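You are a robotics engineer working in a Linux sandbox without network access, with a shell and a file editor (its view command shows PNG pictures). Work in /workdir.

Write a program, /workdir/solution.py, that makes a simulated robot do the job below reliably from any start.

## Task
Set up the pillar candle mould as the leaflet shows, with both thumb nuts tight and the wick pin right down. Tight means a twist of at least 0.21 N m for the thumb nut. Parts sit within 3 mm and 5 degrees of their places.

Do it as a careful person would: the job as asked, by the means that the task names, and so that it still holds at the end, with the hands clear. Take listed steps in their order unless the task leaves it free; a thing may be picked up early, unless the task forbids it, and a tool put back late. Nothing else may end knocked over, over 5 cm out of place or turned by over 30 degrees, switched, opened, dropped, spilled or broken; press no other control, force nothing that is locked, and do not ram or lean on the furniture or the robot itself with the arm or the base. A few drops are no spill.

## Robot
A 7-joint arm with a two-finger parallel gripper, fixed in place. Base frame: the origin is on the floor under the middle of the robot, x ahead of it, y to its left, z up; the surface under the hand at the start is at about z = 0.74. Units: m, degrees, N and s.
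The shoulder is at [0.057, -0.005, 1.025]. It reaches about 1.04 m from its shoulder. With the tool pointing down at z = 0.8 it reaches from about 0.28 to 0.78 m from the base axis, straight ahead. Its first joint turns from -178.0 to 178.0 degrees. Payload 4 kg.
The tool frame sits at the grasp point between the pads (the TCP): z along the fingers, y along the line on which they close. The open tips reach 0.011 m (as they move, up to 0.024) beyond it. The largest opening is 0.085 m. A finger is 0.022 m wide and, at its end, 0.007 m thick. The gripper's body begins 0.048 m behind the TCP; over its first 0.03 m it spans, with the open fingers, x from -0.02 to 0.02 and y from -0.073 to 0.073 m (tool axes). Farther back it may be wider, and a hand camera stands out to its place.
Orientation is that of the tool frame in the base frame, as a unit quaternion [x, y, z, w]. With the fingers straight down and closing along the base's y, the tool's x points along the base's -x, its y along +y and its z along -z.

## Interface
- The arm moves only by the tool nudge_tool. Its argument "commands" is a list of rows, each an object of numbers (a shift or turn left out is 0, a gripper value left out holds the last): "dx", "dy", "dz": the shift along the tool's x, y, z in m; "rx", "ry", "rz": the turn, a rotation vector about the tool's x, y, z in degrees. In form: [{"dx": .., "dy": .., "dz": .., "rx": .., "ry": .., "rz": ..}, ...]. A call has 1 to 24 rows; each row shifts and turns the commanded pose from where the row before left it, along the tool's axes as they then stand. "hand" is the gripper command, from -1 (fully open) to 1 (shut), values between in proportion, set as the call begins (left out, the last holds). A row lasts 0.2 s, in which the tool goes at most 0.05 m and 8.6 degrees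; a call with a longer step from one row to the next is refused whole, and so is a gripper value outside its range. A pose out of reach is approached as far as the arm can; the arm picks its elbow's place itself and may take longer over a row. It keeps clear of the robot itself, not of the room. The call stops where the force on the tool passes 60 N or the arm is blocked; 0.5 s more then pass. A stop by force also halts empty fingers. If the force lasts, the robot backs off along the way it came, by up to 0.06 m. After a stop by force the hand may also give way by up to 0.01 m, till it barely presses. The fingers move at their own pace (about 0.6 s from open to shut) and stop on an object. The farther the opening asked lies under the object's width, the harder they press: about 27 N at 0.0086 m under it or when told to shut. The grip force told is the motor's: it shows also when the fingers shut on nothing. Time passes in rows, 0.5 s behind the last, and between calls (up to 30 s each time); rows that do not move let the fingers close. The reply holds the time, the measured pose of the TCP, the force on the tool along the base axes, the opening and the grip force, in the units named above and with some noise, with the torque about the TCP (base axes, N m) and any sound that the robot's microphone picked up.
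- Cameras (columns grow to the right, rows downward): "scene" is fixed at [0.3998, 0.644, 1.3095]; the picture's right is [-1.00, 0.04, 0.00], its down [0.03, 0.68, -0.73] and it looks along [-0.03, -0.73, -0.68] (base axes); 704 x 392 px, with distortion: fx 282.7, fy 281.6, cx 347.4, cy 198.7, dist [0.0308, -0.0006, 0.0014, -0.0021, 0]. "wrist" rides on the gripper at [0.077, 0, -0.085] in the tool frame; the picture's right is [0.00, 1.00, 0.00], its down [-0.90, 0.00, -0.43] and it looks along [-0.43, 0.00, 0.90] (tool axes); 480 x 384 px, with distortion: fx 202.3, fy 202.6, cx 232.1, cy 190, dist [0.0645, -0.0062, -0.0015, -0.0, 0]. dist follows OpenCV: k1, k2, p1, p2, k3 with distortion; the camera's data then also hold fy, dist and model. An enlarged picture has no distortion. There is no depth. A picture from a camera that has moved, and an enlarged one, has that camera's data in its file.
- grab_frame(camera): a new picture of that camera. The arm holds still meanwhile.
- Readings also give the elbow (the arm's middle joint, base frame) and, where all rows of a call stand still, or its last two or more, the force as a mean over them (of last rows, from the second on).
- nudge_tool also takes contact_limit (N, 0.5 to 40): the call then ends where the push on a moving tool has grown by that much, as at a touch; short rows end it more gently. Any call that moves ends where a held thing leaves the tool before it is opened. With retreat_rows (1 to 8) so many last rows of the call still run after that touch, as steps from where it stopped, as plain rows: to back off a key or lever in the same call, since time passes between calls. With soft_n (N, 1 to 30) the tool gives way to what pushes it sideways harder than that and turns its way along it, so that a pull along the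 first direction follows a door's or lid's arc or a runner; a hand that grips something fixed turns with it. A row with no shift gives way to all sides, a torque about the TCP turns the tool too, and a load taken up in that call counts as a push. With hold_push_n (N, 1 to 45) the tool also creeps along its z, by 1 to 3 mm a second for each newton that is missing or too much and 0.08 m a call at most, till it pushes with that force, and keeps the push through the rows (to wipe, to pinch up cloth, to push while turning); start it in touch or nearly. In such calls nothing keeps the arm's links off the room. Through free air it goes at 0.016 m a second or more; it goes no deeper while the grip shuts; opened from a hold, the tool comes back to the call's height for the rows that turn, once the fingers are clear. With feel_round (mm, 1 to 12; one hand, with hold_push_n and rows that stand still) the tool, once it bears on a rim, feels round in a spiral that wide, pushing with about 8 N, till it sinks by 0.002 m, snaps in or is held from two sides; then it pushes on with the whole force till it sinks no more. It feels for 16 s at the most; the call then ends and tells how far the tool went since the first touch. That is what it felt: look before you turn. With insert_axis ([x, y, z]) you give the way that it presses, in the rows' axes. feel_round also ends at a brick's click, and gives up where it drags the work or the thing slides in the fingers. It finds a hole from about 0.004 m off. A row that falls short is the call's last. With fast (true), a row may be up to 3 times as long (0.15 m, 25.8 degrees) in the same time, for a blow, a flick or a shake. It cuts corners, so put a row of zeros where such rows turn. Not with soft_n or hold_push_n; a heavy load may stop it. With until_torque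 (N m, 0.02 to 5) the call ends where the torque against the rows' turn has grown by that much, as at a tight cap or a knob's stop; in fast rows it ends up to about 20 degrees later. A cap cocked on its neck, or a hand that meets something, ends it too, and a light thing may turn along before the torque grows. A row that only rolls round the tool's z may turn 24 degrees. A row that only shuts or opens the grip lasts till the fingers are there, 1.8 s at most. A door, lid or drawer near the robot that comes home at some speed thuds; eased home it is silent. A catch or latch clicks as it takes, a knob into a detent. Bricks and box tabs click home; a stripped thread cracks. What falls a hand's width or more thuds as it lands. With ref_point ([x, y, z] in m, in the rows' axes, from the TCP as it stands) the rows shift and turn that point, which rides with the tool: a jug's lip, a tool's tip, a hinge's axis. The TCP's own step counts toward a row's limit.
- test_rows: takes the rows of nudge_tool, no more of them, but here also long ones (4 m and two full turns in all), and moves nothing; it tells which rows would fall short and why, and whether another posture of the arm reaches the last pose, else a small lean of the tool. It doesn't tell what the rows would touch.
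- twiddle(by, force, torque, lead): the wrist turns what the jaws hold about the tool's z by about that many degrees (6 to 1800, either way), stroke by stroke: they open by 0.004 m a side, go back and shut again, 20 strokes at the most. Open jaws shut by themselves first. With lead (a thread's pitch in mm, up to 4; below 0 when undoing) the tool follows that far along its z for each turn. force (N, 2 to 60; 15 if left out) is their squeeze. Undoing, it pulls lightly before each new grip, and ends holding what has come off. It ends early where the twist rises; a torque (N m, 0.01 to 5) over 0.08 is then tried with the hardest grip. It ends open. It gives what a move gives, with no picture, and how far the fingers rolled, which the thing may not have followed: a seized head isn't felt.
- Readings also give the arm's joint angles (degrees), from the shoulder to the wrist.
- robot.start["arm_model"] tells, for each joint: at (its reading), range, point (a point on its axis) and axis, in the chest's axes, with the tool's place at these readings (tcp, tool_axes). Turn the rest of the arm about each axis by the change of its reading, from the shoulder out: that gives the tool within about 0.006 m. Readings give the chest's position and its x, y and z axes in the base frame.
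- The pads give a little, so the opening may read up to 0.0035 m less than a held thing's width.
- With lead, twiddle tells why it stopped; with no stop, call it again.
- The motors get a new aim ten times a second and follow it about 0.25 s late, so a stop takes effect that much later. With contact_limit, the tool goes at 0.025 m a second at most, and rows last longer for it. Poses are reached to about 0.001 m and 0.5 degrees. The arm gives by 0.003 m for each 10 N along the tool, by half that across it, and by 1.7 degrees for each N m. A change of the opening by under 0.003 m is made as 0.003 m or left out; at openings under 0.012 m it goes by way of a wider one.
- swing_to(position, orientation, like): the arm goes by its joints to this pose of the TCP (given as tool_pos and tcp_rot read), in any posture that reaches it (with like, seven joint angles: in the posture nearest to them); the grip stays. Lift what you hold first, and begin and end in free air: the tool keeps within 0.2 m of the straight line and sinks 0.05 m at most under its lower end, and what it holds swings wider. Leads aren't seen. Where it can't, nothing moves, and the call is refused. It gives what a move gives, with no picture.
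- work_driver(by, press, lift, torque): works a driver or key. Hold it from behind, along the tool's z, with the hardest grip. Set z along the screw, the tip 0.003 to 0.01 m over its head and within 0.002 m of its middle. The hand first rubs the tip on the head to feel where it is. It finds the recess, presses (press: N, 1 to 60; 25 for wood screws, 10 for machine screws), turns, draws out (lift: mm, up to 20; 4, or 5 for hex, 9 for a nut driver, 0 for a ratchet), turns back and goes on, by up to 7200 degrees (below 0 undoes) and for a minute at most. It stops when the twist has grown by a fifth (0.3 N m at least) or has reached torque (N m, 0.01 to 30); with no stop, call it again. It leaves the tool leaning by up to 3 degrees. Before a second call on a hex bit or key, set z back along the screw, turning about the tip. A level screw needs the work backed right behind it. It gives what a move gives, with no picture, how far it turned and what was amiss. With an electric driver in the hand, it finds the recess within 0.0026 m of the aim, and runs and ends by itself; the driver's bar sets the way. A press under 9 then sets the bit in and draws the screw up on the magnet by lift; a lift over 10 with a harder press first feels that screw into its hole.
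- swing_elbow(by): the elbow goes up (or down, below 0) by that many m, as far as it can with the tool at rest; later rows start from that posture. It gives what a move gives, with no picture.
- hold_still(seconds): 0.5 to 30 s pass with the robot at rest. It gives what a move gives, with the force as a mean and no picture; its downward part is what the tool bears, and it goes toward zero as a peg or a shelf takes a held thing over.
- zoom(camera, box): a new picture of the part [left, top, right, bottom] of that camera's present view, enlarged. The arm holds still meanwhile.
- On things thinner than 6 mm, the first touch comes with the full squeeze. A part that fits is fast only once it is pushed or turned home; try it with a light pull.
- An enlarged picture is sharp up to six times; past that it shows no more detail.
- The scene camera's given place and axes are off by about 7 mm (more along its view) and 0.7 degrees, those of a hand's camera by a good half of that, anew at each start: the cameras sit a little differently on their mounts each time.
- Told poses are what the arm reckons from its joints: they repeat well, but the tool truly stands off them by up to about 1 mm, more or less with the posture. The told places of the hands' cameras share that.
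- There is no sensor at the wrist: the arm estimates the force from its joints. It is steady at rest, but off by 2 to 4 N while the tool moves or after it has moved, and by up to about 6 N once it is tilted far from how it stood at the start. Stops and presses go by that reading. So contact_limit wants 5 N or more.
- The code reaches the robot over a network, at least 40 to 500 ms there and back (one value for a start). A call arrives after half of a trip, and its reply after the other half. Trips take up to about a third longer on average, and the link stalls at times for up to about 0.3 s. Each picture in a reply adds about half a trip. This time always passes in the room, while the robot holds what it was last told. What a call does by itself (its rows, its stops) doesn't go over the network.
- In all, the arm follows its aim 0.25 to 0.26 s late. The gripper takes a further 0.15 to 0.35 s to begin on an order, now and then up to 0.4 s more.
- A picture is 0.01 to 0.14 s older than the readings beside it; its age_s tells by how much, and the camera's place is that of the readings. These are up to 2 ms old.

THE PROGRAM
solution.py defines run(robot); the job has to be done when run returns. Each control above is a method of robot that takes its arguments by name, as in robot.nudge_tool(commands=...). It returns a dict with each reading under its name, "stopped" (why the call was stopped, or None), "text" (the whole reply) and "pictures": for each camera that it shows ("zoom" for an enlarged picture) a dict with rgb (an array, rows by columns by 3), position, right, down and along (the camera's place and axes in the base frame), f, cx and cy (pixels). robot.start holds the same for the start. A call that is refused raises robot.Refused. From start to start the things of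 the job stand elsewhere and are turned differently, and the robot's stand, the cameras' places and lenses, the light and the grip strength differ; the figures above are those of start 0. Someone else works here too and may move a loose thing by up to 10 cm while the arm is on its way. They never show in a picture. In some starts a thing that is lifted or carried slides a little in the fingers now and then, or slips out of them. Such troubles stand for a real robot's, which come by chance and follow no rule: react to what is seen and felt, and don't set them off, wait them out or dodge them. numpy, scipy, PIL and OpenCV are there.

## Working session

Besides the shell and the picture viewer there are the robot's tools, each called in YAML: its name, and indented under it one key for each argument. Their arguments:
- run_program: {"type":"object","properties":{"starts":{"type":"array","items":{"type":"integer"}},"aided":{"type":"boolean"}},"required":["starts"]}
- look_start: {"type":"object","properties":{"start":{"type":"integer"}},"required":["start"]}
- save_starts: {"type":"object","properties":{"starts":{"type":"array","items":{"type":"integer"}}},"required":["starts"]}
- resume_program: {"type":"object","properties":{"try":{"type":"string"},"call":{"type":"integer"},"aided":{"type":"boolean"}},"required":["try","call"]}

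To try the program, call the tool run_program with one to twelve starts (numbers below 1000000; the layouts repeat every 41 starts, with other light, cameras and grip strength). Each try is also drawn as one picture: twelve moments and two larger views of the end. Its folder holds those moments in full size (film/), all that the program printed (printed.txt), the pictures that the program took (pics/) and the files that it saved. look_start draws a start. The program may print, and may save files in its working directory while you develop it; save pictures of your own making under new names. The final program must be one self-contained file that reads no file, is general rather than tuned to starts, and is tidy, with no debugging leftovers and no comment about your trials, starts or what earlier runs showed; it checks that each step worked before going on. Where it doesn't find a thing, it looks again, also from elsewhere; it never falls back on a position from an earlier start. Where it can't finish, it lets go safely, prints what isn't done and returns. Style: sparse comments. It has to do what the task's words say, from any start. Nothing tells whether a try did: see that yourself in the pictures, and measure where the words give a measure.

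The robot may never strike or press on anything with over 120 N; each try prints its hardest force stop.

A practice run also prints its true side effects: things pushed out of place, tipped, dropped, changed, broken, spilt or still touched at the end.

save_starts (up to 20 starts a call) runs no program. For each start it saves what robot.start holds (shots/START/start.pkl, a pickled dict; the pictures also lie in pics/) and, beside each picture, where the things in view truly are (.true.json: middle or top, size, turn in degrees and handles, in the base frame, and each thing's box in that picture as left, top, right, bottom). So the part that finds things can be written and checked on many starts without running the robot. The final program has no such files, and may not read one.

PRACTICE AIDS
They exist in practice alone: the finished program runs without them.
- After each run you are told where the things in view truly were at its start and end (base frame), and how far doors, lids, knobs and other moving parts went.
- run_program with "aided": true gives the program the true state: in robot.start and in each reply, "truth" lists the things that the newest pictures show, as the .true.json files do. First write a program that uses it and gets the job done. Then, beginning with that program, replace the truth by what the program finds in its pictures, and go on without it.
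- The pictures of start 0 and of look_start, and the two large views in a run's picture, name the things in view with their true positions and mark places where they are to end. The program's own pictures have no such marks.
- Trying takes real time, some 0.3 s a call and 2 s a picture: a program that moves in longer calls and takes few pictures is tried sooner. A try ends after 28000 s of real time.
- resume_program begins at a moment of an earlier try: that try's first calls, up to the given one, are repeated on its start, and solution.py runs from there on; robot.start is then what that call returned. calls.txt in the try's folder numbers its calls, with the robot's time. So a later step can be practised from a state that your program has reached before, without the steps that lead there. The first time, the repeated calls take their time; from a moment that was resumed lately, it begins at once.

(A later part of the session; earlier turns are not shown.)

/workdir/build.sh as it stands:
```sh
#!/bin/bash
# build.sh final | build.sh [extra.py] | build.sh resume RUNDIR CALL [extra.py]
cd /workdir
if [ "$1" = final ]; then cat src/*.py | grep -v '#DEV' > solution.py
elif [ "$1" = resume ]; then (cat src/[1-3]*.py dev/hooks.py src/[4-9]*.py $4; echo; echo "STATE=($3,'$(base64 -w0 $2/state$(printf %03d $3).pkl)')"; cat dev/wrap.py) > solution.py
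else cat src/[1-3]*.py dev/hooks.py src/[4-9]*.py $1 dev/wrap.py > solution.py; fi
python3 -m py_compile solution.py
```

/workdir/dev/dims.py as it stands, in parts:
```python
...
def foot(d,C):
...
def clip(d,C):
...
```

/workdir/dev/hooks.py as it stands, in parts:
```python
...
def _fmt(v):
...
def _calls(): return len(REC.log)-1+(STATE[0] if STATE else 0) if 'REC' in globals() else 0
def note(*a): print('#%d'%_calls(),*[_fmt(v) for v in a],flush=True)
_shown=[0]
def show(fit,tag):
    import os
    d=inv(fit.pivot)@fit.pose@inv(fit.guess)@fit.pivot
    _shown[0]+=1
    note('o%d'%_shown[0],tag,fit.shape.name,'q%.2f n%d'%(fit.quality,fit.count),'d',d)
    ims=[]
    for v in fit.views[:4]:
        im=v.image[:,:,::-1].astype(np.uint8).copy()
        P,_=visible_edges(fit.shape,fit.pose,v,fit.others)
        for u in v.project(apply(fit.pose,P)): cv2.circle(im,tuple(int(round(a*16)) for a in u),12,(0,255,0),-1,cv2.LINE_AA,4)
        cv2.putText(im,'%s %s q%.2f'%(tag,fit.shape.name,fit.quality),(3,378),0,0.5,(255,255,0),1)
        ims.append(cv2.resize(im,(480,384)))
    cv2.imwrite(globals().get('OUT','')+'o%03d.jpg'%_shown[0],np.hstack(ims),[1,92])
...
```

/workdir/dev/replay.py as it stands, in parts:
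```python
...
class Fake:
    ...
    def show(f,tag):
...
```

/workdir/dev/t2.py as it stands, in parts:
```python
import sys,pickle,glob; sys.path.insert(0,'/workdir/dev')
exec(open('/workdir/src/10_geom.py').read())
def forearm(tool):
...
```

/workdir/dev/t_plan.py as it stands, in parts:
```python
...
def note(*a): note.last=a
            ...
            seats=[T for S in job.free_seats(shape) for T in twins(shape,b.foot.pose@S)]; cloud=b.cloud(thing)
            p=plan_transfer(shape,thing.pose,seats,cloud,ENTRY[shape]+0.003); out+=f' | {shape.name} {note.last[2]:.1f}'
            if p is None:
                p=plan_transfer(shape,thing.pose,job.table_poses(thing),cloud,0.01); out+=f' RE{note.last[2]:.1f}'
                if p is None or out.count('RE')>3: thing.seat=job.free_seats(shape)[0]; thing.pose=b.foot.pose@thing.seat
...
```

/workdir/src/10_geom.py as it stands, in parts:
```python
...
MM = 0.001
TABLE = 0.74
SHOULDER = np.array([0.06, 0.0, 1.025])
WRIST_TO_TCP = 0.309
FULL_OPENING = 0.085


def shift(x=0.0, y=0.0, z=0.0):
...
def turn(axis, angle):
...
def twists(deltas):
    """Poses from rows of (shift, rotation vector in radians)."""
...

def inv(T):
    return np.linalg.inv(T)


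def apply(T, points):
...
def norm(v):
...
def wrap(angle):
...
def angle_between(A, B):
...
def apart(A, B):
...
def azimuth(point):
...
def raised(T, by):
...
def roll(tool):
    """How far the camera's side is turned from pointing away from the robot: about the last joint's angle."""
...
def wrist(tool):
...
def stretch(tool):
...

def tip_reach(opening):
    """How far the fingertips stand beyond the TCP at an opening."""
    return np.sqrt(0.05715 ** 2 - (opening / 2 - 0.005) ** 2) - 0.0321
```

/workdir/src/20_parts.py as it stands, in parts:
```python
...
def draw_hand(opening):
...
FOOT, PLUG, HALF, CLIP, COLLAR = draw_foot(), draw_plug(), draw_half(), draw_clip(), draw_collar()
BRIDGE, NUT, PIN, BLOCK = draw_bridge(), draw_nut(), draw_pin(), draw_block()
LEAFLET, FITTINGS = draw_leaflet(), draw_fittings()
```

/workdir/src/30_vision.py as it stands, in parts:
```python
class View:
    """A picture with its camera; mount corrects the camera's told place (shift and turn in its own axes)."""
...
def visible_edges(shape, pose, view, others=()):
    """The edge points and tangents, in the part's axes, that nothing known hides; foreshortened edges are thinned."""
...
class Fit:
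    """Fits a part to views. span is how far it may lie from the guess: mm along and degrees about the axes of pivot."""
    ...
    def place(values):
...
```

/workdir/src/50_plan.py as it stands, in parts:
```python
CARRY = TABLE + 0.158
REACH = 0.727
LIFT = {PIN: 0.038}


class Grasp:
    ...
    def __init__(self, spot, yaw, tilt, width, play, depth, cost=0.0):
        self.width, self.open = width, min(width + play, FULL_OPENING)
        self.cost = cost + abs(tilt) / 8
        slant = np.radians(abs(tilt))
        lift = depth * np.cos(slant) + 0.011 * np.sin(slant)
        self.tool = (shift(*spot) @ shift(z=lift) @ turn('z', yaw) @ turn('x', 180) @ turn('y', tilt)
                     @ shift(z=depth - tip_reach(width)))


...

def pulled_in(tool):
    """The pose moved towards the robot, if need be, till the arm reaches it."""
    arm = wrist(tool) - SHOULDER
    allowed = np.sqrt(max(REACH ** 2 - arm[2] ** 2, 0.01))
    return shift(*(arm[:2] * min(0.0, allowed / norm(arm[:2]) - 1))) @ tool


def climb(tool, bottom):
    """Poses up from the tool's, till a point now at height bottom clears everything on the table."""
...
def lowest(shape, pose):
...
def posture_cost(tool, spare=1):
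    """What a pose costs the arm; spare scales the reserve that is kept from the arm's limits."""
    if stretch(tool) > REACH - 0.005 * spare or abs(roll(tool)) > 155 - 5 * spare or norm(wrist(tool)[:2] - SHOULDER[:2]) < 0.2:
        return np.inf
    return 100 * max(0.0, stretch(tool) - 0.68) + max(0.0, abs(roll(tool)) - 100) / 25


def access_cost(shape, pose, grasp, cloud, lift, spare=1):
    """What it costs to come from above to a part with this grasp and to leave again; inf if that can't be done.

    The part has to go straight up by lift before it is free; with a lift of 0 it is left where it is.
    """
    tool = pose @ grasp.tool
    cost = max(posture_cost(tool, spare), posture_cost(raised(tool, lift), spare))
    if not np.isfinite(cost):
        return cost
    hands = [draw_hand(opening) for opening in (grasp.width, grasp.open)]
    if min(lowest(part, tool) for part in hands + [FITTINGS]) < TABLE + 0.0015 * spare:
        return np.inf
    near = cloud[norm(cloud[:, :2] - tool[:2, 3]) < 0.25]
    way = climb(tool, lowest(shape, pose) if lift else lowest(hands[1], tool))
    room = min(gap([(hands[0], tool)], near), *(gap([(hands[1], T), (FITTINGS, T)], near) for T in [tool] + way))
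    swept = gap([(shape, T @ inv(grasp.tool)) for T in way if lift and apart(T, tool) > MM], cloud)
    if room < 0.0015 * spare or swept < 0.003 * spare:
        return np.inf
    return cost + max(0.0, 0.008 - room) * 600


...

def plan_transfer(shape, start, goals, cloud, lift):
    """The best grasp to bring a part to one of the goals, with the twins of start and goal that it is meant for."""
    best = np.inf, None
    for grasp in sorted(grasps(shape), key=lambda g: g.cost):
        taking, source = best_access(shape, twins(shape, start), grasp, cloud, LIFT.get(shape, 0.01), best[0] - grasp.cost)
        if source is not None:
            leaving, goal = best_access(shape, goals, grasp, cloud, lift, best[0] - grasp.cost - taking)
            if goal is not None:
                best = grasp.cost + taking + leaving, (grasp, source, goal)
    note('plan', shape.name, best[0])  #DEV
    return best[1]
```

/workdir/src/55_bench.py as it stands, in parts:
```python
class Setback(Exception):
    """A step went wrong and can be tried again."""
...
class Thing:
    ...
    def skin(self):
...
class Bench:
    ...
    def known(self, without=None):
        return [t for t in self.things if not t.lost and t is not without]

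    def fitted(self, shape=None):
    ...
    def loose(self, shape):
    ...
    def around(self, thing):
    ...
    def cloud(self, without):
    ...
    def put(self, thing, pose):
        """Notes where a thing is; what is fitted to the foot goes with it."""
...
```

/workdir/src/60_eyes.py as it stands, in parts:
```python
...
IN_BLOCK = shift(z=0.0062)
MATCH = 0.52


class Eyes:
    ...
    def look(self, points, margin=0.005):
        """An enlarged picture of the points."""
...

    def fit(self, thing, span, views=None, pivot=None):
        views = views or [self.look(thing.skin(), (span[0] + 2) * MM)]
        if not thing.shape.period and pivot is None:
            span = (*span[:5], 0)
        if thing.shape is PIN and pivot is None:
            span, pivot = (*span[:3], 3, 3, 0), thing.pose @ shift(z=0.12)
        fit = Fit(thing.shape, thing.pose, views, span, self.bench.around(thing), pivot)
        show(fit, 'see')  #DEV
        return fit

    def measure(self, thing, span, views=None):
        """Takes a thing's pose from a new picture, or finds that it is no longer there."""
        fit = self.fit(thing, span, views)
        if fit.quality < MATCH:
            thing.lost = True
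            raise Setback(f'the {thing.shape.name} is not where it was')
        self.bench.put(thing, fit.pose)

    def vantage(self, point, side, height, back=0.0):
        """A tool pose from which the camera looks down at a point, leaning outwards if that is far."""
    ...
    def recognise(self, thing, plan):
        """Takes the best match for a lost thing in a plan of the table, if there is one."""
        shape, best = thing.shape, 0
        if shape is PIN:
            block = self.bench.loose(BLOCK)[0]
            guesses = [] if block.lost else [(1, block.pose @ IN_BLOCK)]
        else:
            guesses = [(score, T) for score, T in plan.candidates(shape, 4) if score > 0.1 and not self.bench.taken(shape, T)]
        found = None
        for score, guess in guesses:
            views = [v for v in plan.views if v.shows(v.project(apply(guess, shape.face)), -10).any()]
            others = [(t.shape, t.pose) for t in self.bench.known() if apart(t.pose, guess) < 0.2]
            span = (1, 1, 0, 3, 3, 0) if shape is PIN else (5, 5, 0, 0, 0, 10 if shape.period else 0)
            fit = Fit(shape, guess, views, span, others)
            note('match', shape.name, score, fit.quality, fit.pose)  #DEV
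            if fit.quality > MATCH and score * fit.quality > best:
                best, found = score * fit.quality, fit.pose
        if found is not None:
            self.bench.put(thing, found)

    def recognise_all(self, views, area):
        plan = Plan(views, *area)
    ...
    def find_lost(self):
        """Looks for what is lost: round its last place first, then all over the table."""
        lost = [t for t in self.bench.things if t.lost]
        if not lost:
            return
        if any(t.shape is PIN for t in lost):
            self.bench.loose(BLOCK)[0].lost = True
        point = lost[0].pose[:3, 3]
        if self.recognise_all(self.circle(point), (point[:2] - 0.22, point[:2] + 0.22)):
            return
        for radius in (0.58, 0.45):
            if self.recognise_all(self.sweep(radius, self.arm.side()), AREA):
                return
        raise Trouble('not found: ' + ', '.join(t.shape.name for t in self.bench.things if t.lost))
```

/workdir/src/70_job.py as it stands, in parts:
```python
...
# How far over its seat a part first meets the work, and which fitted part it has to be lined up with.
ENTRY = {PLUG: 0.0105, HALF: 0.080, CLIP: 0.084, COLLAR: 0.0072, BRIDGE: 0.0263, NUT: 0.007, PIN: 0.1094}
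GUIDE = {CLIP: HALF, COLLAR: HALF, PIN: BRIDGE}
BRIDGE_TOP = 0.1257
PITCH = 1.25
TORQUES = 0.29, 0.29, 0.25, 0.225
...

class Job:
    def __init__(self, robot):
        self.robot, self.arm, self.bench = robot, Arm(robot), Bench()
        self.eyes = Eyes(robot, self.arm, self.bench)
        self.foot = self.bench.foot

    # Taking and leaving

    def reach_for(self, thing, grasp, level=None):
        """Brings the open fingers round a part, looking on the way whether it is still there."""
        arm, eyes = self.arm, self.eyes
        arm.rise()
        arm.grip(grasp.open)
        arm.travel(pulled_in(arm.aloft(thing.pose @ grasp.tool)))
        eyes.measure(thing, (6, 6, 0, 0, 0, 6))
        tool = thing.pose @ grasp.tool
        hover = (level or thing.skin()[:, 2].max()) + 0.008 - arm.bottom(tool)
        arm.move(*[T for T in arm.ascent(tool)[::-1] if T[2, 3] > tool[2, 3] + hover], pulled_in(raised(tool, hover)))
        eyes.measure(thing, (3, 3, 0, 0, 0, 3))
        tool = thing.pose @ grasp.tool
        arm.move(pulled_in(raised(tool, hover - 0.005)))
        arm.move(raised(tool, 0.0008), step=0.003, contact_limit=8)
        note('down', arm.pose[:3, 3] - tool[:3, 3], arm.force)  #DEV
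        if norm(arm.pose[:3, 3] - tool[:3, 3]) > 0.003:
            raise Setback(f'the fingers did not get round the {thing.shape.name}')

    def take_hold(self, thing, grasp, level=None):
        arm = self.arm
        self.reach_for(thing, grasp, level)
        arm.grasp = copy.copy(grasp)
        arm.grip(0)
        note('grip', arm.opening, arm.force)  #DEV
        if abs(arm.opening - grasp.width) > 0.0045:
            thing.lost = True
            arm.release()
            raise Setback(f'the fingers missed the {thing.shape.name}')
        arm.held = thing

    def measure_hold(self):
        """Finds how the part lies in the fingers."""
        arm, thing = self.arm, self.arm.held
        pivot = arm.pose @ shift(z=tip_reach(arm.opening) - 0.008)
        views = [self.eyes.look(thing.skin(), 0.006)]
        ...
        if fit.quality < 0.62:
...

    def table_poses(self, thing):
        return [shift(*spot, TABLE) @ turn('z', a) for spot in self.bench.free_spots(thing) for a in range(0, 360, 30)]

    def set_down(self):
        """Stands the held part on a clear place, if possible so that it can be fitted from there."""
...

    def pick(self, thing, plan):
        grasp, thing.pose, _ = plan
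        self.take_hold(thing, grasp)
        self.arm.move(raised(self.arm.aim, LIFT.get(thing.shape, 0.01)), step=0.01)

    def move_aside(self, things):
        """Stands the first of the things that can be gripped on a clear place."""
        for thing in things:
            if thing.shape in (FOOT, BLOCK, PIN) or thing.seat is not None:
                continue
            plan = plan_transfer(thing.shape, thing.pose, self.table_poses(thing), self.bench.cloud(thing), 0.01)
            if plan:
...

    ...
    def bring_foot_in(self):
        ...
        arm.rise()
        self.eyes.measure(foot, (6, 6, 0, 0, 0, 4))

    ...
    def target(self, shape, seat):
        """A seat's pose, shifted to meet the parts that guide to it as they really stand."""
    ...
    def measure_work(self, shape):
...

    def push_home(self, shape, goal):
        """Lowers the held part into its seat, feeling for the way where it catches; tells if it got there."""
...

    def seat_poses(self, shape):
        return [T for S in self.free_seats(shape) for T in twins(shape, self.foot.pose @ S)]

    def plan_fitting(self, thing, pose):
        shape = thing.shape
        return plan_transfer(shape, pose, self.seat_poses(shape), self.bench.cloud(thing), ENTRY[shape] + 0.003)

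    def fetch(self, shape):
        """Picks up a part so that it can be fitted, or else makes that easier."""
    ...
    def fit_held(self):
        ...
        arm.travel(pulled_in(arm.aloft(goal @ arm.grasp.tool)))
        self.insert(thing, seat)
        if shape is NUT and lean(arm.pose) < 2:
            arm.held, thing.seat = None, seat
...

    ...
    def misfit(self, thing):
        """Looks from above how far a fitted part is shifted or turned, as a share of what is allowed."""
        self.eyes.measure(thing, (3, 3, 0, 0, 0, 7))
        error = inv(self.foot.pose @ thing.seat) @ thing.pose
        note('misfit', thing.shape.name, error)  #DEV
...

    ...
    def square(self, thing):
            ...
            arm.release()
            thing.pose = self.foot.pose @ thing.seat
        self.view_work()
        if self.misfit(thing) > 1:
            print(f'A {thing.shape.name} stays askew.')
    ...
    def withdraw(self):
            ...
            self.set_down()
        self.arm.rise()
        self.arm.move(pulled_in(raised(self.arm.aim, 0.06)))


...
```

```bash
cd /workdir && python3 - <<'E'
def sub(p,*pairs):
    s=open(p).read()
    for a,b in pairs:
        assert s.count(a)==1,(p,a,s.count(a))
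        s=s.replace(a,b)
    open(p,'w').write(s)
sub('src/10_geom.py',("WRIST_TO_TCP = 0.309\n","UPPER_ARM, FOREARM, WRIST_TO_TCP = 0.4208, 0.3143, 0.309\n"),
('''def tip_reach(opening):''','''def bend(tool):
    """The turn from the forearm's direction to the tool's with the elbow on top, as a rotation vector in degrees."""
    arm = wrist(tool) - SHOULDER
    length = norm(arm)
    drop = np.arccos(np.clip((length ** 2 + FOREARM ** 2 - UPPER_ARM ** 2) / (2 * length * FOREARM), -1, 1))
    pitch = np.arctan2(arm[2], norm(arm[:2])) - drop
    forearm = np.r_[np.cos(pitch) * arm[:2] / norm(arm[:2]), np.sin(pitch)]
    return Rotation.align_vectors([tool[:3, 2]], [forearm])[0].as_rotvec(degrees=True)


def tip_reach(opening):'''))
sub('src/50_plan.py',("LIFT = {PIN: 0.038}\n",""),
("""        self.cost = cost + abs(tilt) / 8
""","""        self.tilt, self.cost = tilt, cost + abs(tilt) / 8
"""),
('''def pulled_in(tool):
    """The pose moved towards the robot, if need be, till the arm reaches it."""
    arm = wrist(tool) - SHOULDER
    allowed = np.sqrt(max(REACH ** 2 - arm[2] ** 2, 0.01))
    return shift(*(arm[:2] * min(0.0, allowed / norm(arm[:2]) - 1))) @ tool
''','''def overbend(tool):
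    """How far the wrist would be bent too far; a rolled hand draws the elbow aside, which bends it more."""
    return norm(bend(tool)) + abs(roll(tool)) / 16 - 112


def pulled_in(tool):
    """The pose moved towards the robot and straightened, if need be, till the arm reaches it."""
    arm = wrist(tool) - SHOULDER
    allowed = np.sqrt(max(REACH ** 2 - arm[2] ** 2, 0.01))
    tool = shift(*(arm[:2] * min(0.0, allowed / norm(arm[:2]) - 1))) @ tool
    excess = overbend(tool)
    if excess > 0:
        tool[:3, :3] = Rotation.from_rotvec(-0.7 * excess * bend(tool) / norm(bend(tool)), degrees=True).as_matrix() @ tool[:3, :3]
    return tool
'''),
("""    if stretch(tool) > REACH - 0.005 * spare or abs(roll(tool)) > 155 - 5 * spare or norm(wrist(tool)[:2] - SHOULDER[:2]) < 0.2:
        return np.inf
""","""    if (stretch(tool) > REACH - 0.005 * spare or abs(roll(tool)) > 155 - 5 * spare or overbend(tool) > -2 * spare
            or norm(wrist(tool)[:2] - SHOULDER[:2]) < 0.2):
        return np.inf
"""),
("for T in way if lift and apart(T, tool) > MM], cloud)","for T in way if lift and apart(T, tool) + angle_between(T, tool) * MM > MM], cloud)"),
("def plan_transfer(shape, start, goals, cloud, lift):","def plan_transfer(shape, start, goals, cloud, lifts):"),
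("cloud, LIFT.get(shape, 0.01), best[0]","cloud, lifts[0], best[0]"),
("grasp, cloud, lift, best[0] - grasp.cost - taking)","grasp, cloud, lifts[1], best[0] - grasp.cost - taking)"),
)
sub('src/55_bench.py',("""        return [t for t in self.things if not t.lost and t is not without]
""","""        return [t for t in self.things if t is not without and not t.lost and (t.seat is None or not self.foot.lost)]
"""))
E
cat > src/58_arm.py <<'E'
class Arm:
    """Moves the tool to absolute poses, and keeps the newest readings and what the hand holds.

    The robot takes steps from its commanded pose and does not tell it, so aim keeps an estimate of that pose.
    """

    def __init__(self, robot):
        self.robot = robot
        self.held = self.grasp = None
        self.read(robot.start)
        self.aim, self.samples = self.pose.copy(), 1

    def read(self, reply):
        self.pose = shift(*reply['tool_pos'])
        self.pose[:3, :3] = Rotation.from_quat(reply['tcp_rot']).as_matrix()
        self.opening = reply['gripper_width']
        self.force = np.array(reply['force'])  #DEV
        self.joints = reply['joint angles']
        if self.held:
            self.held.pose = self.pose @ inv(self.grasp.tool)
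        return reply

    def call(self, name, **options):
        """Runs a control after which the commanded pose is not known."""
        reply = self.read(getattr(self.robot, name)(**options))
        self.aim, self.samples = self.pose.copy(), 1
        return reply

    def side(self):
        return 1 if self.joints[6] > 0 else -1

    def path(self, start, goal, step, swing=8.4):
        """Poses along a straight line, rolling the way round that the last joint allows."""
        first = roll(start)
        if abs(first) > 120 and first * self.joints[6] < 0:
            first -= 360 * np.sign(first)
        spin = roll(goal) - first + azimuth(wrist(goal)) - azimuth(wrist(start))
        if angle_between(start, goal) < 30 and abs(spin) > 180:
            spin = wrap(spin)
        rest = Rotation.from_matrix((turn('z', spin) @ start)[:3, :3].T @ goal[:3, :3]).as_rotvec()
        way = goal[:3, 3] - start[:3, 3]
        count = int(max(1, np.ceil(norm(way) / step), np.ceil((abs(spin) + np.degrees(norm(rest))) / swing)))
        poses = []
        for part in np.arange(1, count + 1) / count:
            T = turn('z', spin * part) @ start @ twists(np.r_[0, 0, 0, rest * part])[0]
            T[:3, 3] = start[:3, 3] + way * part
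            poses.append(T)
        return poses

    def row(self, goal):
        """The step from the aim to a pose, rounded as the robot rounds it."""
        step = untwist(inv(self.aim) @ goal)
        step, spin = step[:3].round(4), np.degrees(step[3:]).round(2)
        self.aim = self.aim @ twists(np.r_[step, np.radians(spin)])[0]
        return dict(zip(('dx', 'dy', 'dz', 'rx', 'ry', 'rz'), np.r_[step, spin].tolist()))

    def follow(self, poses, **options):
        """Runs through the poses; returns why it stopped, or None."""
        for first in range(0, len(poses), 24):
            rows = [self.row(T) for T in poses[first:first + 24]]
            reply = self.read(self.robot.nudge_tool(commands=rows, **options))
            miss, stopped = untwist(inv(self.aim) @ self.pose), reply['stopped']
            if not stopped and (OUT_OF_REACH in reply['text'] or not options and (norm(miss[:3]) > 0.008 or norm(miss[3:]) > 0.05)):
                stopped = OUT_OF_REACH
            if stopped or 'hold_push_n' in options:
                self.aim, self.samples = self.pose.copy(), 1
            elif not options and first + 24 >= len(poses):
                self.samples = min(self.samples + 1, 6)
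                self.aim = self.aim @ twists(miss / self.samples)[0]
            if self.held and self.opening < self.grasp.width / 2:
                self.held.lost, name, self.held = True, self.held.shape.name, None
                raise Setback(f'the {name} slipped out of the fingers')
            if stopped:
                note('stopped', stopped[:60], self.force)  #DEV
                return stopped
        return None

    def move(self, *goals, step=0.048, **options):
        poses = []
        for goal in goals:
            poses += self.path(poses[-1] if poses else self.aim, goal, step)
        return self.follow(poses, **options)

    def bottom(self, tool):
        """The lowest point of the hand and its load with the tool at this pose."""
        load = [lowest(self.held.shape, tool @ inv(self.grasp.tool))] if self.held else []
        return min([lowest(draw_hand(self.opening), tool), lowest(FITTINGS, tool)] + load)

    def aloft(self, tool):
        return raised(tool, max(0.0, CARRY - self.bottom(tool)))

    def ascent(self, tool):
        bottom = self.bottom(tool)
        return climb(tool, bottom) if bottom < CARRY - 0.004 else []

    def route(self, goal):
        corners = [self.aim] + self.ascent(self.aim) + self.ascent(goal)[::-1] + [goal]
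        return [pulled_in(T) for a, b in zip(corners, corners[1:]) for T in self.path(a, b, 0.04, 7.5)]

    def travel(self, goal):
        """Goes to a pose by way of a height that clears everything on the table."""
        stopped = self.move(*self.route(goal))
        if stopped == OUT_OF_REACH:
            self.rise(0.06)
            self.unfold(pulled_in(raised(self.aloft(goal), 0.06)))
            stopped = self.move(*self.route(goal))
        if stopped:
            raise Setback(f'the arm was stopped on its way: {stopped}')

    def rise(self, beyond=0.0):
        self.move(*self.ascent(self.aim), step=0.021)
        if beyond:
            self.move(pulled_in(raised(self.aim, beyond)))

    def grip(self, opening):
        self.read(self.robot.nudge_tool(commands=[{}], hand=float(np.clip(1 - 2 * opening / FULL_OPENING, -1, 1))))

    def release(self):
        self.held = None
        self.grip(self.grasp.open)

    def unfold(self, goal):
        """Swings to a pose with the elbow on top."""
        posture = [azimuth(wrist(goal)), 20, 0, 80, 0, 80, roll(goal)]
        self.call('swing_to', position=goal[:3, 3].tolist(), like=[float(q) for q in posture],
                  orientation=Rotation.from_matrix(goal[:3, :3]).as_quat().tolist())


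E
python3 - <<'E'
def sub(p,*pairs):
    s=open(p).read()
    for a,b in pairs:
        assert s.count(a)==1,(p,a,s.count(a))
        s=s.replace(a,b)
    open(p,'w').write(s)
sub('/workdir/src/10_geom.py',('''def inv(T):''','''def untwist(T):
    return np.r_[T[:3, 3], Rotation.from_matrix(T[:3, :3]).as_rotvec()]


def inv(T):'''),("FULL_OPENING = 0.085\n","FULL_OPENING = 0.085\nOUT_OF_REACH = 'out of reach'\n"))
sub('/workdir/src/60_eyes.py',
('''    def fit(self, thing, span, views=None, pivot=None):
        views = views or [self.look(thing.skin(), (span[0] + 2) * MM)]
        if not thing.shape.period and pivot is None:
            span = (*span[:5], 0)
        if thing.shape is PIN and pivot is None:
            span, pivot = (*span[:3], 3, 3, 0), thing.pose @ shift(z=0.12)
        fit = Fit(thing.shape, thing.pose, views, span, self.bench.around(thing), pivot)
        show(fit, 'see')  #DEV
        return fit

    def measure(self, thing, span, views=None):
        """Takes a thing's pose from a new picture, or finds that it is no longer there."""
        fit = self.fit(thing, span, views)
        if fit.quality < MATCH:
            thing.lost = True
            raise Setback(f'the {thing.shape.name} is not where it was')
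        self.bench.put(thing, fit.pose)
''','''    def fit(self, thing, span, views=None):
        views, pivot = views or [self.look(thing.skin(), (span[0] + 2) * MM)], None
        if not thing.shape.period:
            span = (*span[:5], 0)
        if thing.shape is PIN:
            span, pivot = (*span[:3], 3, 3, 0), thing.pose @ shift(z=0.12)
        fit = Fit(thing.shape, thing.pose, views, span, self.bench.around(thing), pivot)
        show(fit, 'see')  #DEV
        return fit

    def fit_held(self, span, views):
        """Fits the held part about the pads; the axes are those of the tool without its tilt."""
        arm, thing = self.arm, self.arm.held
        pivot = arm.pose @ shift(z=tip_reach(arm.opening) - 0.008) @ turn('y', -arm.grasp.tilt)
        dent = max(0.0, 1 - (arm.opening + MM) / arm.grasp.width) if thing.shape is PLUG else 0.0
        squash = np.diag([1 + dent / 4, 1 - dent, 1, 1])
        fit = Fit(thing.shape, thing.pose @ squash, views, span, self.bench.around(thing), pivot)
        show(fit, 'held')  #DEV
        fit.pose = fit.pose @ inv(squash)
        return fit

    def sight(self, thing, tool):
        """How many of a thing's edge points the camera would see with the tool at this pose."""
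        camera = tool @ self.camera
        picture = dict(self.lens, **dict(zip(('right', 'down', 'along', 'position'), camera[:3].T)))
        view = View(picture, tool, self.arm.opening, self.mount)
        return len(visible_edges(thing.shape, thing.pose, view, self.bench.around(thing))[0])

    def face(self, thing):
        """Goes to where the camera sees most of a thing."""
        tools = [self.vantage(thing.pose[:3, 3], side, 0.18, back) for side in range(-135, 136, 45) for back in (0, 0.05)]
        self.arm.travel(max(tools, key=lambda T: np.log(self.sight(thing, T) + 1) - abs(roll(T) - roll(self.arm.pose)) / 900))

    def measure(self, thing, span):
        """Takes a thing's pose from a new picture, or finds that it is no longer there."""
        fit = self.fit(thing, span)
        if fit.quality < MATCH:
            thing.lost = True
            raise Setback(f'the {thing.shape.name} is not where it was')
        self.bench.put(thing, fit.pose)

    def glance(self, thing, span):
        """Measures a thing if it is in view."""
        if self.sight(thing, self.arm.pose) >= IN_VIEW:
            self.measure(thing, span)

    def inspect(self, thing, span):
        """Measures a thing, from elsewhere if it is not in view."""
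        if self.sight(thing, self.arm.pose) < IN_VIEW:
            self.face(thing)
        self.measure(thing, span)
'''),
("MATCH = 0.52\n","MATCH = 0.52\nIN_VIEW = 50\n"),
("""        if found is not None:
            self.bench.put(thing, found)
""","""        if found is not None:
            thing.seat, thing.finished = None, False
            self.bench.put(thing, found)
"""),
('''        """Looks for what is lost: round its last place first, then all over the table."""
        lost = [t for t in self.bench.things if t.lost]
        if not lost:
            return
        if any(t.shape is PIN for t in lost):
            self.bench.loose(BLOCK)[0].lost = True
        point = lost[0].pose[:3, 3]
''','''        """Looks for what is lost: at its last place, round that, then all over the table."""
        thing = next(t for t in self.bench.things if t.lost)
        self.face(thing)
        fit = self.fit(thing, (6, 6, 0, 0, 0, 6))
        if fit.quality > MATCH + 0.08:
            self.bench.put(thing, fit.pose)
            return
        if thing.shape is PIN:
            self.bench.loose(BLOCK)[0].lost = True
        point = thing.pose[:3, 3]
'''))
E
```

```text
(no output)
```

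```bash
cd /workdir && python3 - <<'E'
def sub(p,*pairs):
    s=open(p).read()
    for a,b in pairs:
        assert s.count(a)==1,(p,a,s.count(a))
        s=s.replace(a,b)
    open(p,'w').write(s)
def between(p,a,b,new):
    s=open(p).read(); i=s.index(a); j=s.index(b,i); open(p,'w').write(s[:i]+new+s[j:])
p='src/70_job.py'
sub(p,("ENTRY = {PLUG: 0.0105, HALF: 0.080,","ENTRY = {PLUG: 0.0105, HALF: 0.080,"),
("BRIDGE_TOP = 0.1257\n","PROBES = (0, 0), (1.1, 0), (-1.1, 0), (0, 1.4), (0, -1.4)\nBRIDGE_TOP = 0.1257\n"),
('''class Job:
''','''def lift_of(thing):
    """How far a part has to go straight up before it is free."""
    if thing.pose[2, 3] > TABLE + 0.012:
        return ENTRY[thing.shape] + 0.003
    return 0.038 if thing.shape is PIN else 0.01


class Job:
'''),
("eyes.measure(thing, (6, 6, 0, 0, 0, 6))","eyes.glance(thing, (6, 6, 0, 0, 0, 6))"),
("        eyes.measure(thing, (3, 3, 0, 0, 0, 3))","        eyes.glance(thing, (3, 3, 0, 0, 0, 3))"),
("""        arm.held = thing

""","""        arm.held, arm.grasp.tool = thing, inv(thing.pose) @ arm.pose

"""),
("plan_transfer(thing.shape, thing.pose, self.table_poses(thing), self.bench.cloud(thing), 0.01)","plan_transfer(thing.shape, thing.pose, self.table_poses(thing), self.bench.cloud(thing), (lift_of(thing), 0.01))"),
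("self.bench.cloud(thing), ENTRY[shape] + 0.003)\n\n    def fetch","self.bench.cloud(thing), (lift_of(thing), ENTRY[shape] + 0.003))\n\n    def fetch"),
("        self.eyes.measure(foot, (6, 6, 0, 0, 0, 4))","        self.eyes.inspect(foot, (6, 6, 0, 0, 0, 4))"),
("""        self.eyes.measure(thing, (3, 3, 0, 0, 0, 7))
""","""        thing.pose = self.foot.pose @ thing.seat
        self.eyes.inspect(thing, (3, 3, 0, 0, 0, 7))
"""),
)
between(p,"    def measure_hold(self):","    def table_poses",'''    def note_hold(self, fit):
        arm = self.arm
        if fit.quality < 0.4:
            raise Setback(f'the {fit.shape.name} has turned in the fingers')
        arm.held.pose, arm.grasp.tool = fit.pose, inv(fit.pose) @ arm.pose

    def measure_hold(self):
        """Finds how the part lies in the fingers. One picture tells its depth poorly, so sinking is tried first."""
        views = [self.eyes.look(self.arm.held.skin(), 0.01)]
        sunk, turned = (self.eyes.fit_held(span, views) for span in ((0, 0.6, 4, 0.7, 1.2, 1.5), (7, 0.5, 10, 1, 20, 1)))
        self.note_hold(turned if turned.quality > sunk.quality + 0.1 else sunk)

''')
between(p,"    def pick(self","    def move_aside",'''    def pick(self, thing, plan):
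        arm = self.arm
        grasp, thing.pose, _ = plan
        self.take_hold(thing, grasp)
        sway = 2 if thing.shape is PIN else 0
        self.note_hold(self.eyes.fit_held((2, 2, 0, sway, sway, 4), [self.eyes.look(thing.skin(), 0.01)]))
        arm.move(raised(arm.aim, lift_of(thing)), step=0.01)

''')
between(p,"    def push_home(self","    def seat_poses",'''    def push_home(self, goal, height):
        """Lowers the held part into its seat from a height, trying a little to each side where it catches."""
        arm, shape = self.arm, self.arm.held.shape
        mouth = height
        for x, y in PROBES:
            tool = goal @ shift(x * MM, y * MM) @ arm.grasp.tool
            arm.move(raised(tool, height + 0.003), step=0.004)
            for force in (7, 16):
                arm.move(raised(tool, -0.003), step=0.002, contact_limit=force)
                height = arm.pose[2, 3] - tool[2, 3]
                note('in', x, y, force, inv(goal)[:3, :3] @ (arm.pose[:3, 3] - tool[:3, 3]), arm.force)  #DEV
                if height < (0.0028 if shape in (PLUG, PIN) else 0.0018):
                    return True
                if height > mouth - 0.004 or shape is PLUG:
                    break
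            arm.move(raised(tool, height + 0.003), step=0.004)
        return False

    def lower_half(self, goal):
        """Takes a half down beside the plug and the other half, then in."""
        aside = goal @ shift(x=0.0027) @ self.arm.grasp.tool
        self.arm.move(raised(aside, ENTRY[HALF] + 0.003))
        return not self.arm.move(raised(aside, 0.013), step=0.004, contact_limit=8) and self.push_home(goal, 0.006)

    def insert(self, thing, seat):
        arm, shape = self.arm, thing.shape
        for _ in range(2):
            self.measure_hold()
            self.measure_work(shape)
            if access_cost(shape, self.foot.pose @ seat, arm.grasp, self.bench.cloud(thing), ENTRY[shape] + 0.003, 0) == np.inf:
                return False
            over = raised(self.target(shape, seat), ENTRY[shape] + 0.009) @ arm.grasp.tool
            arm.move(*[T for T in arm.ascent(over)[::-1] if T[2, 3] < arm.aim[2, 3] + 0.005], pulled_in(over))
            self.measure_hold()
            goal = self.target(shape, seat)
            if self.lower_half(goal) if shape is HALF else self.push_home(goal, ENTRY[shape]):
                return True
            arm.move(raised(arm.aim, over[2, 3] - 0.006 - arm.aim[2, 3]), step=0.004)
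            arm.rise()
        return False

    def check_seat(self, thing, seat):
        """Looks whether a part that was let go sits in its place."""
        thing.pose = self.foot.pose @ seat
        thing.seat = seat
        self.eyes.inspect(thing, (3, 3, 0, 0, 0, 4))
        note('seated', thing.shape.name, inv(self.foot.pose @ seat) @ thing.pose)  #DEV
        if apart(thing.pose, self.foot.pose @ seat) > 0.004:
            thing.seat = None
            raise Setback(f'the {thing.shape.name} is not in its seat')

''')
sub(p,("""        self.insert(thing, seat)
""","""        if not self.insert(thing, seat):
            self.set_down()
            raise Setback(f'the {shape.name} does not go into its seat')
"""),
("""        self.arm.rise()
        self.arm.move(pulled_in(raised(self.arm.aim, 0.06)))
""","""        self.arm.rise(0.06)
"""))
p='dev/hooks.py'
sub(p,("def note(*a): print('#%d'%_calls(),*[_fmt(v) for v in a],flush=True)","def note(*a): print('#%d'%_calls(),*[_fmt(v) for v in a],file=open(globals().get('OUT','')+'notes.txt','a'),flush=True)"),
("""    note('o%d'%_shown[0],tag,fit.shape.name,'q%.2f n%d'%(fit.quality,fit.count),'d',d)
""","""    err=''
    tr=REC.log[-1][2].get('truth') if 'REC' in globals() and not isinstance(REC.log[-1][2],str) else None
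    if tr and fit.shape.name in _TN:
        name,c=_TN[fit.shape.name]; c=apply(fit.pose,np.array(c)*MM)
        tr=[t for t in (tr['things'] if isinstance(tr,dict) else tr) if t['name']==name]
        if tr:
            t=min(tr,key=lambda t:norm(np.array(t['centre'])-c)); e=(c-np.array(t['centre']))@fit.pivot[:3,:3]*1000
            err='err[%.1f %.1f %.1f]'%tuple(e)+''.join(' %s=%s'%(k,v) for k,v in t.items() if k not in('name','centre','size','yaw','box','handles'))
    note('o%d'%_shown[0],tag,fit.shape.name,'q%.2f n%d'%(fit.quality,fit.count),'d',d,err)
"""),
("_shown=[0]\n","_shown=[0]\n_TN=dict(foot=('mould foot',(0,0,70)),plug=('mould plug',(0,0,11)),half=('mould half',(13.9,0,40)),clip=('mould clip',(0,0,30)),collar=('pouring collar',(0,0,10.5)),bridge=('mould bridge',(0,0,11)),nut=('thumb nut',(0,0,8.5)),pin=('wick pin',(0,0,64.3)),block=('pin block',(0,0,20)))\n"))
sub('dev/t_plan.py',("cloud,ENTRY[shape]+0.003)","cloud,(lift_of(thing),ENTRY[shape]+0.003))"),("cloud,0.01)","cloud,(0.01,0.01))"))
E
cat shots/0/pics/000_wrist.true.json | head -c 900; ./build.sh && (python3 dev/t_plan.py 0 1 2 3 4 5 6 7 8 9 & python3 dev/t_plan.py 10 11 12 13 14 15 16 17 18 19; wait)
```

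```text
{"time_s": 0.0, "things": [{"name": "mould foot", "centre": [0.597, 0.196, 0.81], "size": [0.16, 0.11, 0.14], "yaw": -130.0, "tilt": 0, "foot_top_z": [0.74, 0.88], "box": [253, 144, 348, 246]}, {"name": "mould plug", "centre": [0.354, 0.349, 0.751], "size": [0.048, 0.048, 0.022], "yaw": -43.0, "tilt": 0, "foot_top_z": [0.74, 0.762], "box": [401, 18, 451, 63]}, {"name": "mould half", "centre": [0.659, 0.393, 0.78], "size": [0.028, 0.084, 0.08], "yaw": 132.0, "tilt": 0, "foot_top_z": [0.74, 0.82], "box": [366, 202, 419, 250]}, {"name": "mould clip", "centre": [0.622, 0.051, 0.77], "size": [0.018, 0.013, 0.06], "yaw": -87.0, "tilt": 0, "foot_top_z": [0.74, 0.8], "box": [224, 194, 234, 213]}, {"name": "mould half", "centre": [0.462, 0.35, 0.78], "size": [0.028, 0.084, 0.08], "yaw": 52.0, "tilt": 0, "foot_top_z": [0.74, 0.82], "box": [367, 91, 459, 144]}, {"name": "mould clip", "centre": [0.50: stud 0.624 | plug 3.5 p0 | half 1.2 t10 | half 1.0 s0 s0 | clip 3.0 | clip 3.5 t5 s0 s0 | collar 3.6 | bridge 2.7 | nut 0.0 | nut 0.0 s0 s0 | pin 3.5 p0 5s
10: stud 0.713 slide [-14.  -9.] -5 [] | plug 3.6 p0 | half 0.7 | half 4.4 s0 s0 | clip 4.9 | clip 10.1 t10 s10 s0 | collar 4.3 t10 | bridge 4.9 t10 | nut 1.2 t10 | nut 1.2 t10 s0 s0 | pin 4.7 t10 p8 6s
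11: stud 0.428 | plug 3.5 p0 | half 0.0 | half 1.0 s0 s0 | clip 3.0 | clip 8.2 t30 s0 s0 | collar 3.6 | bridge 2.7 | nut 0.0 | nut 0.0 s0 s0 | pin 3.5 p0 5s
1: stud 0.555 | plug 3.5 p0 | half 0.0 | half 1.0 s0 s0 | clip 3.0 | clip 3.3 t5 s0 s0 | collar 3.6 | bridge 4.0 | nut 0.0 | nut 0.0 s0 s0 | pin 3.5 p0 5s
12: stud 0.606 | plug 3.5 p0 | half 0.0 | half 1.0 s0 s0 | clip 3.0 | clip 4.8 t5 s0 s0 | collar 4.1 | bridge 4.0 | nut 0.0 | nut 0.0 s0 s0 | pin 4.0 t10 p0 6s
2: stud 0.499 | plug 3.5 p0 | half 0.0 | half 2.0 s0 s0 | clip 3.0 | clip 9.5 t40 s0 s0 | collar 3.6 | bridge 4.0 | nut 0.0 | nut 0.0 s0 s0 | pin 3.5 p0 5s
13: stud 0.686 | plug 3.5 p0 | half 0.0 | half 1.0 s0 s0 | clip 5.9 | clip 3.0 s0 s0 | collar 3.6 | bridge 2.7 | nut 0.0 | nut 1.2 t10 s0 s0 | pin 4.0 t10 p0 5s
3: stud 0.554 | plug 4.0 p0 | half 0.0 | half 1.0 s0 s0 | clip 3.8 | clip 4.8 s0 s0 | collar 3.6 | bridge 4.0 | nut 0.0 | nut 0.0 s0 s0 | pin 3.5 p0 5s
14: stud 0.477 | plug 3.5 p0 | half 0.0 | half 1.0 s0 s0 | clip 3.0 | clip 6.2 t15 s0 s0 | collar 3.6 | bridge 3.7 t10 | nut 0.0 | nut 0.0 s0 s0 | pin 3.5 p0 5s
4: stud 0.708 slide [-16.  -2.] 0 [] | plug 3.5 p0 | half 6.5 t20 | half 1.1 s0 s0 | clip 4.3 t5 | clip 6.1 s0 s0 | collar 3.6 | bridge 2.7 | nut 0.0 | nut 1.2 t10 s0 s0 | pin 4.0 t10 p0 6s
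15: stud 0.451 | plug 3.5 p0 | half 0.0 | half 1.0 s0 s0 | clip 3.0 | clip 5.6 t10 s0 s0 | collar 3.6 | bridge 5.0 | nut 0.0 | nut 0.0 s0 s0 | pin 3.5 p0 5s
5: stud 0.500 | plug 3.5 p0 | half 1.2 t10 | half 1.0 s0 s0 | clip 3.0 | clip 5.0 t5 s0 s0 | collar 3.6 | bridge 2.7 | nut 0.0 | nut 0.0 s0 s0 | pin 3.5 p0 5s
16: stud 0.601 | plug 3.5 p0 | half 1.2 t10 | half 1.0 s0 s0 | clip 3.0 | clip 3.3 t5 s0 s0 | collar 3.6 | bridge 2.7 | nut 0.0 | nut 0.0 s0 s0 | pin 3.5 p0 5s
6: stud 0.616 | plug 3.5 p0 | half 0.5 | half 1.0 s0 s0 | clip 3.4 | clip inf RE0.0 | clip 3.2 s0 s0 | collar 3.6 | bridge 2.7 | nut 0.0 | nut 0.0 s0 s0 | pin 3.7 p0 4s
17: stud 0.688 | plug 3.5 p0 | half 4.1 t20 | half 2.3 s0 s0 | clip 10.4 t10 | clip 8.9 t5 s0 s0 | collar 3.7 | bridge 3.7 t10 | nut 0.0 | nut 1.2 t10 s0 s0 | pin 4.0 t10 p8 5s
7: stud 0.620 | plug 3.5 p0 | half 1.2 t10 | half 1.0 s0 s0 | clip 3.0 | clip 3.0 s0 s0 | collar 3.6 | bridge 2.7 | nut 0.0 | nut 0.0 s0 s0 | pin 3.5 p0 5s
18: stud 0.585 | plug 3.5 p0 | half 1.2 t10 | half 1.0 s0 s0 | clip 3.0 | clip inf RE1.9 | clip 3.0 s0 s0 | collar 3.6 | bridge 2.7 | nut 0.0 | nut 0.0 s0 s0 | pin 4.0 t10 p0 5s
8: stud 0.727 slide [-20. -28.] 5 [] | plug 3.8 p0 | half 2.6 t10 | half 4.8 s0 s0 | clip 4.9 t5 | clip 10.2 t10 s0 s10 | collar 4.3 t10 | bridge 5.1 | nut 1.2 t10 | nut 1.2 t10 s0 s0 | pin 4.8 t10 p8 6s
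19: stud 0.638 | plug 3.5 p0 | half 0.0 | half 1.4 s0 s0 | clip 3.0 | clip 3.0 t5 s0 s0 | collar 3.6 | bridge 2.7 | nut 0.0 | nut 0.0 s0 s0 | pin 3.5 p0 6s
9: stud 0.562 | plug 3.5 p0 | half 0.0 | half 1.0 s0 s0 | clip 3.0 | clip 4.6 t5 s0 s0 | collar 4.3 t10 | bridge 2.7 | nut 0.0 | nut 0.0 s0 s0 | pin 3.5 p0 5s
```

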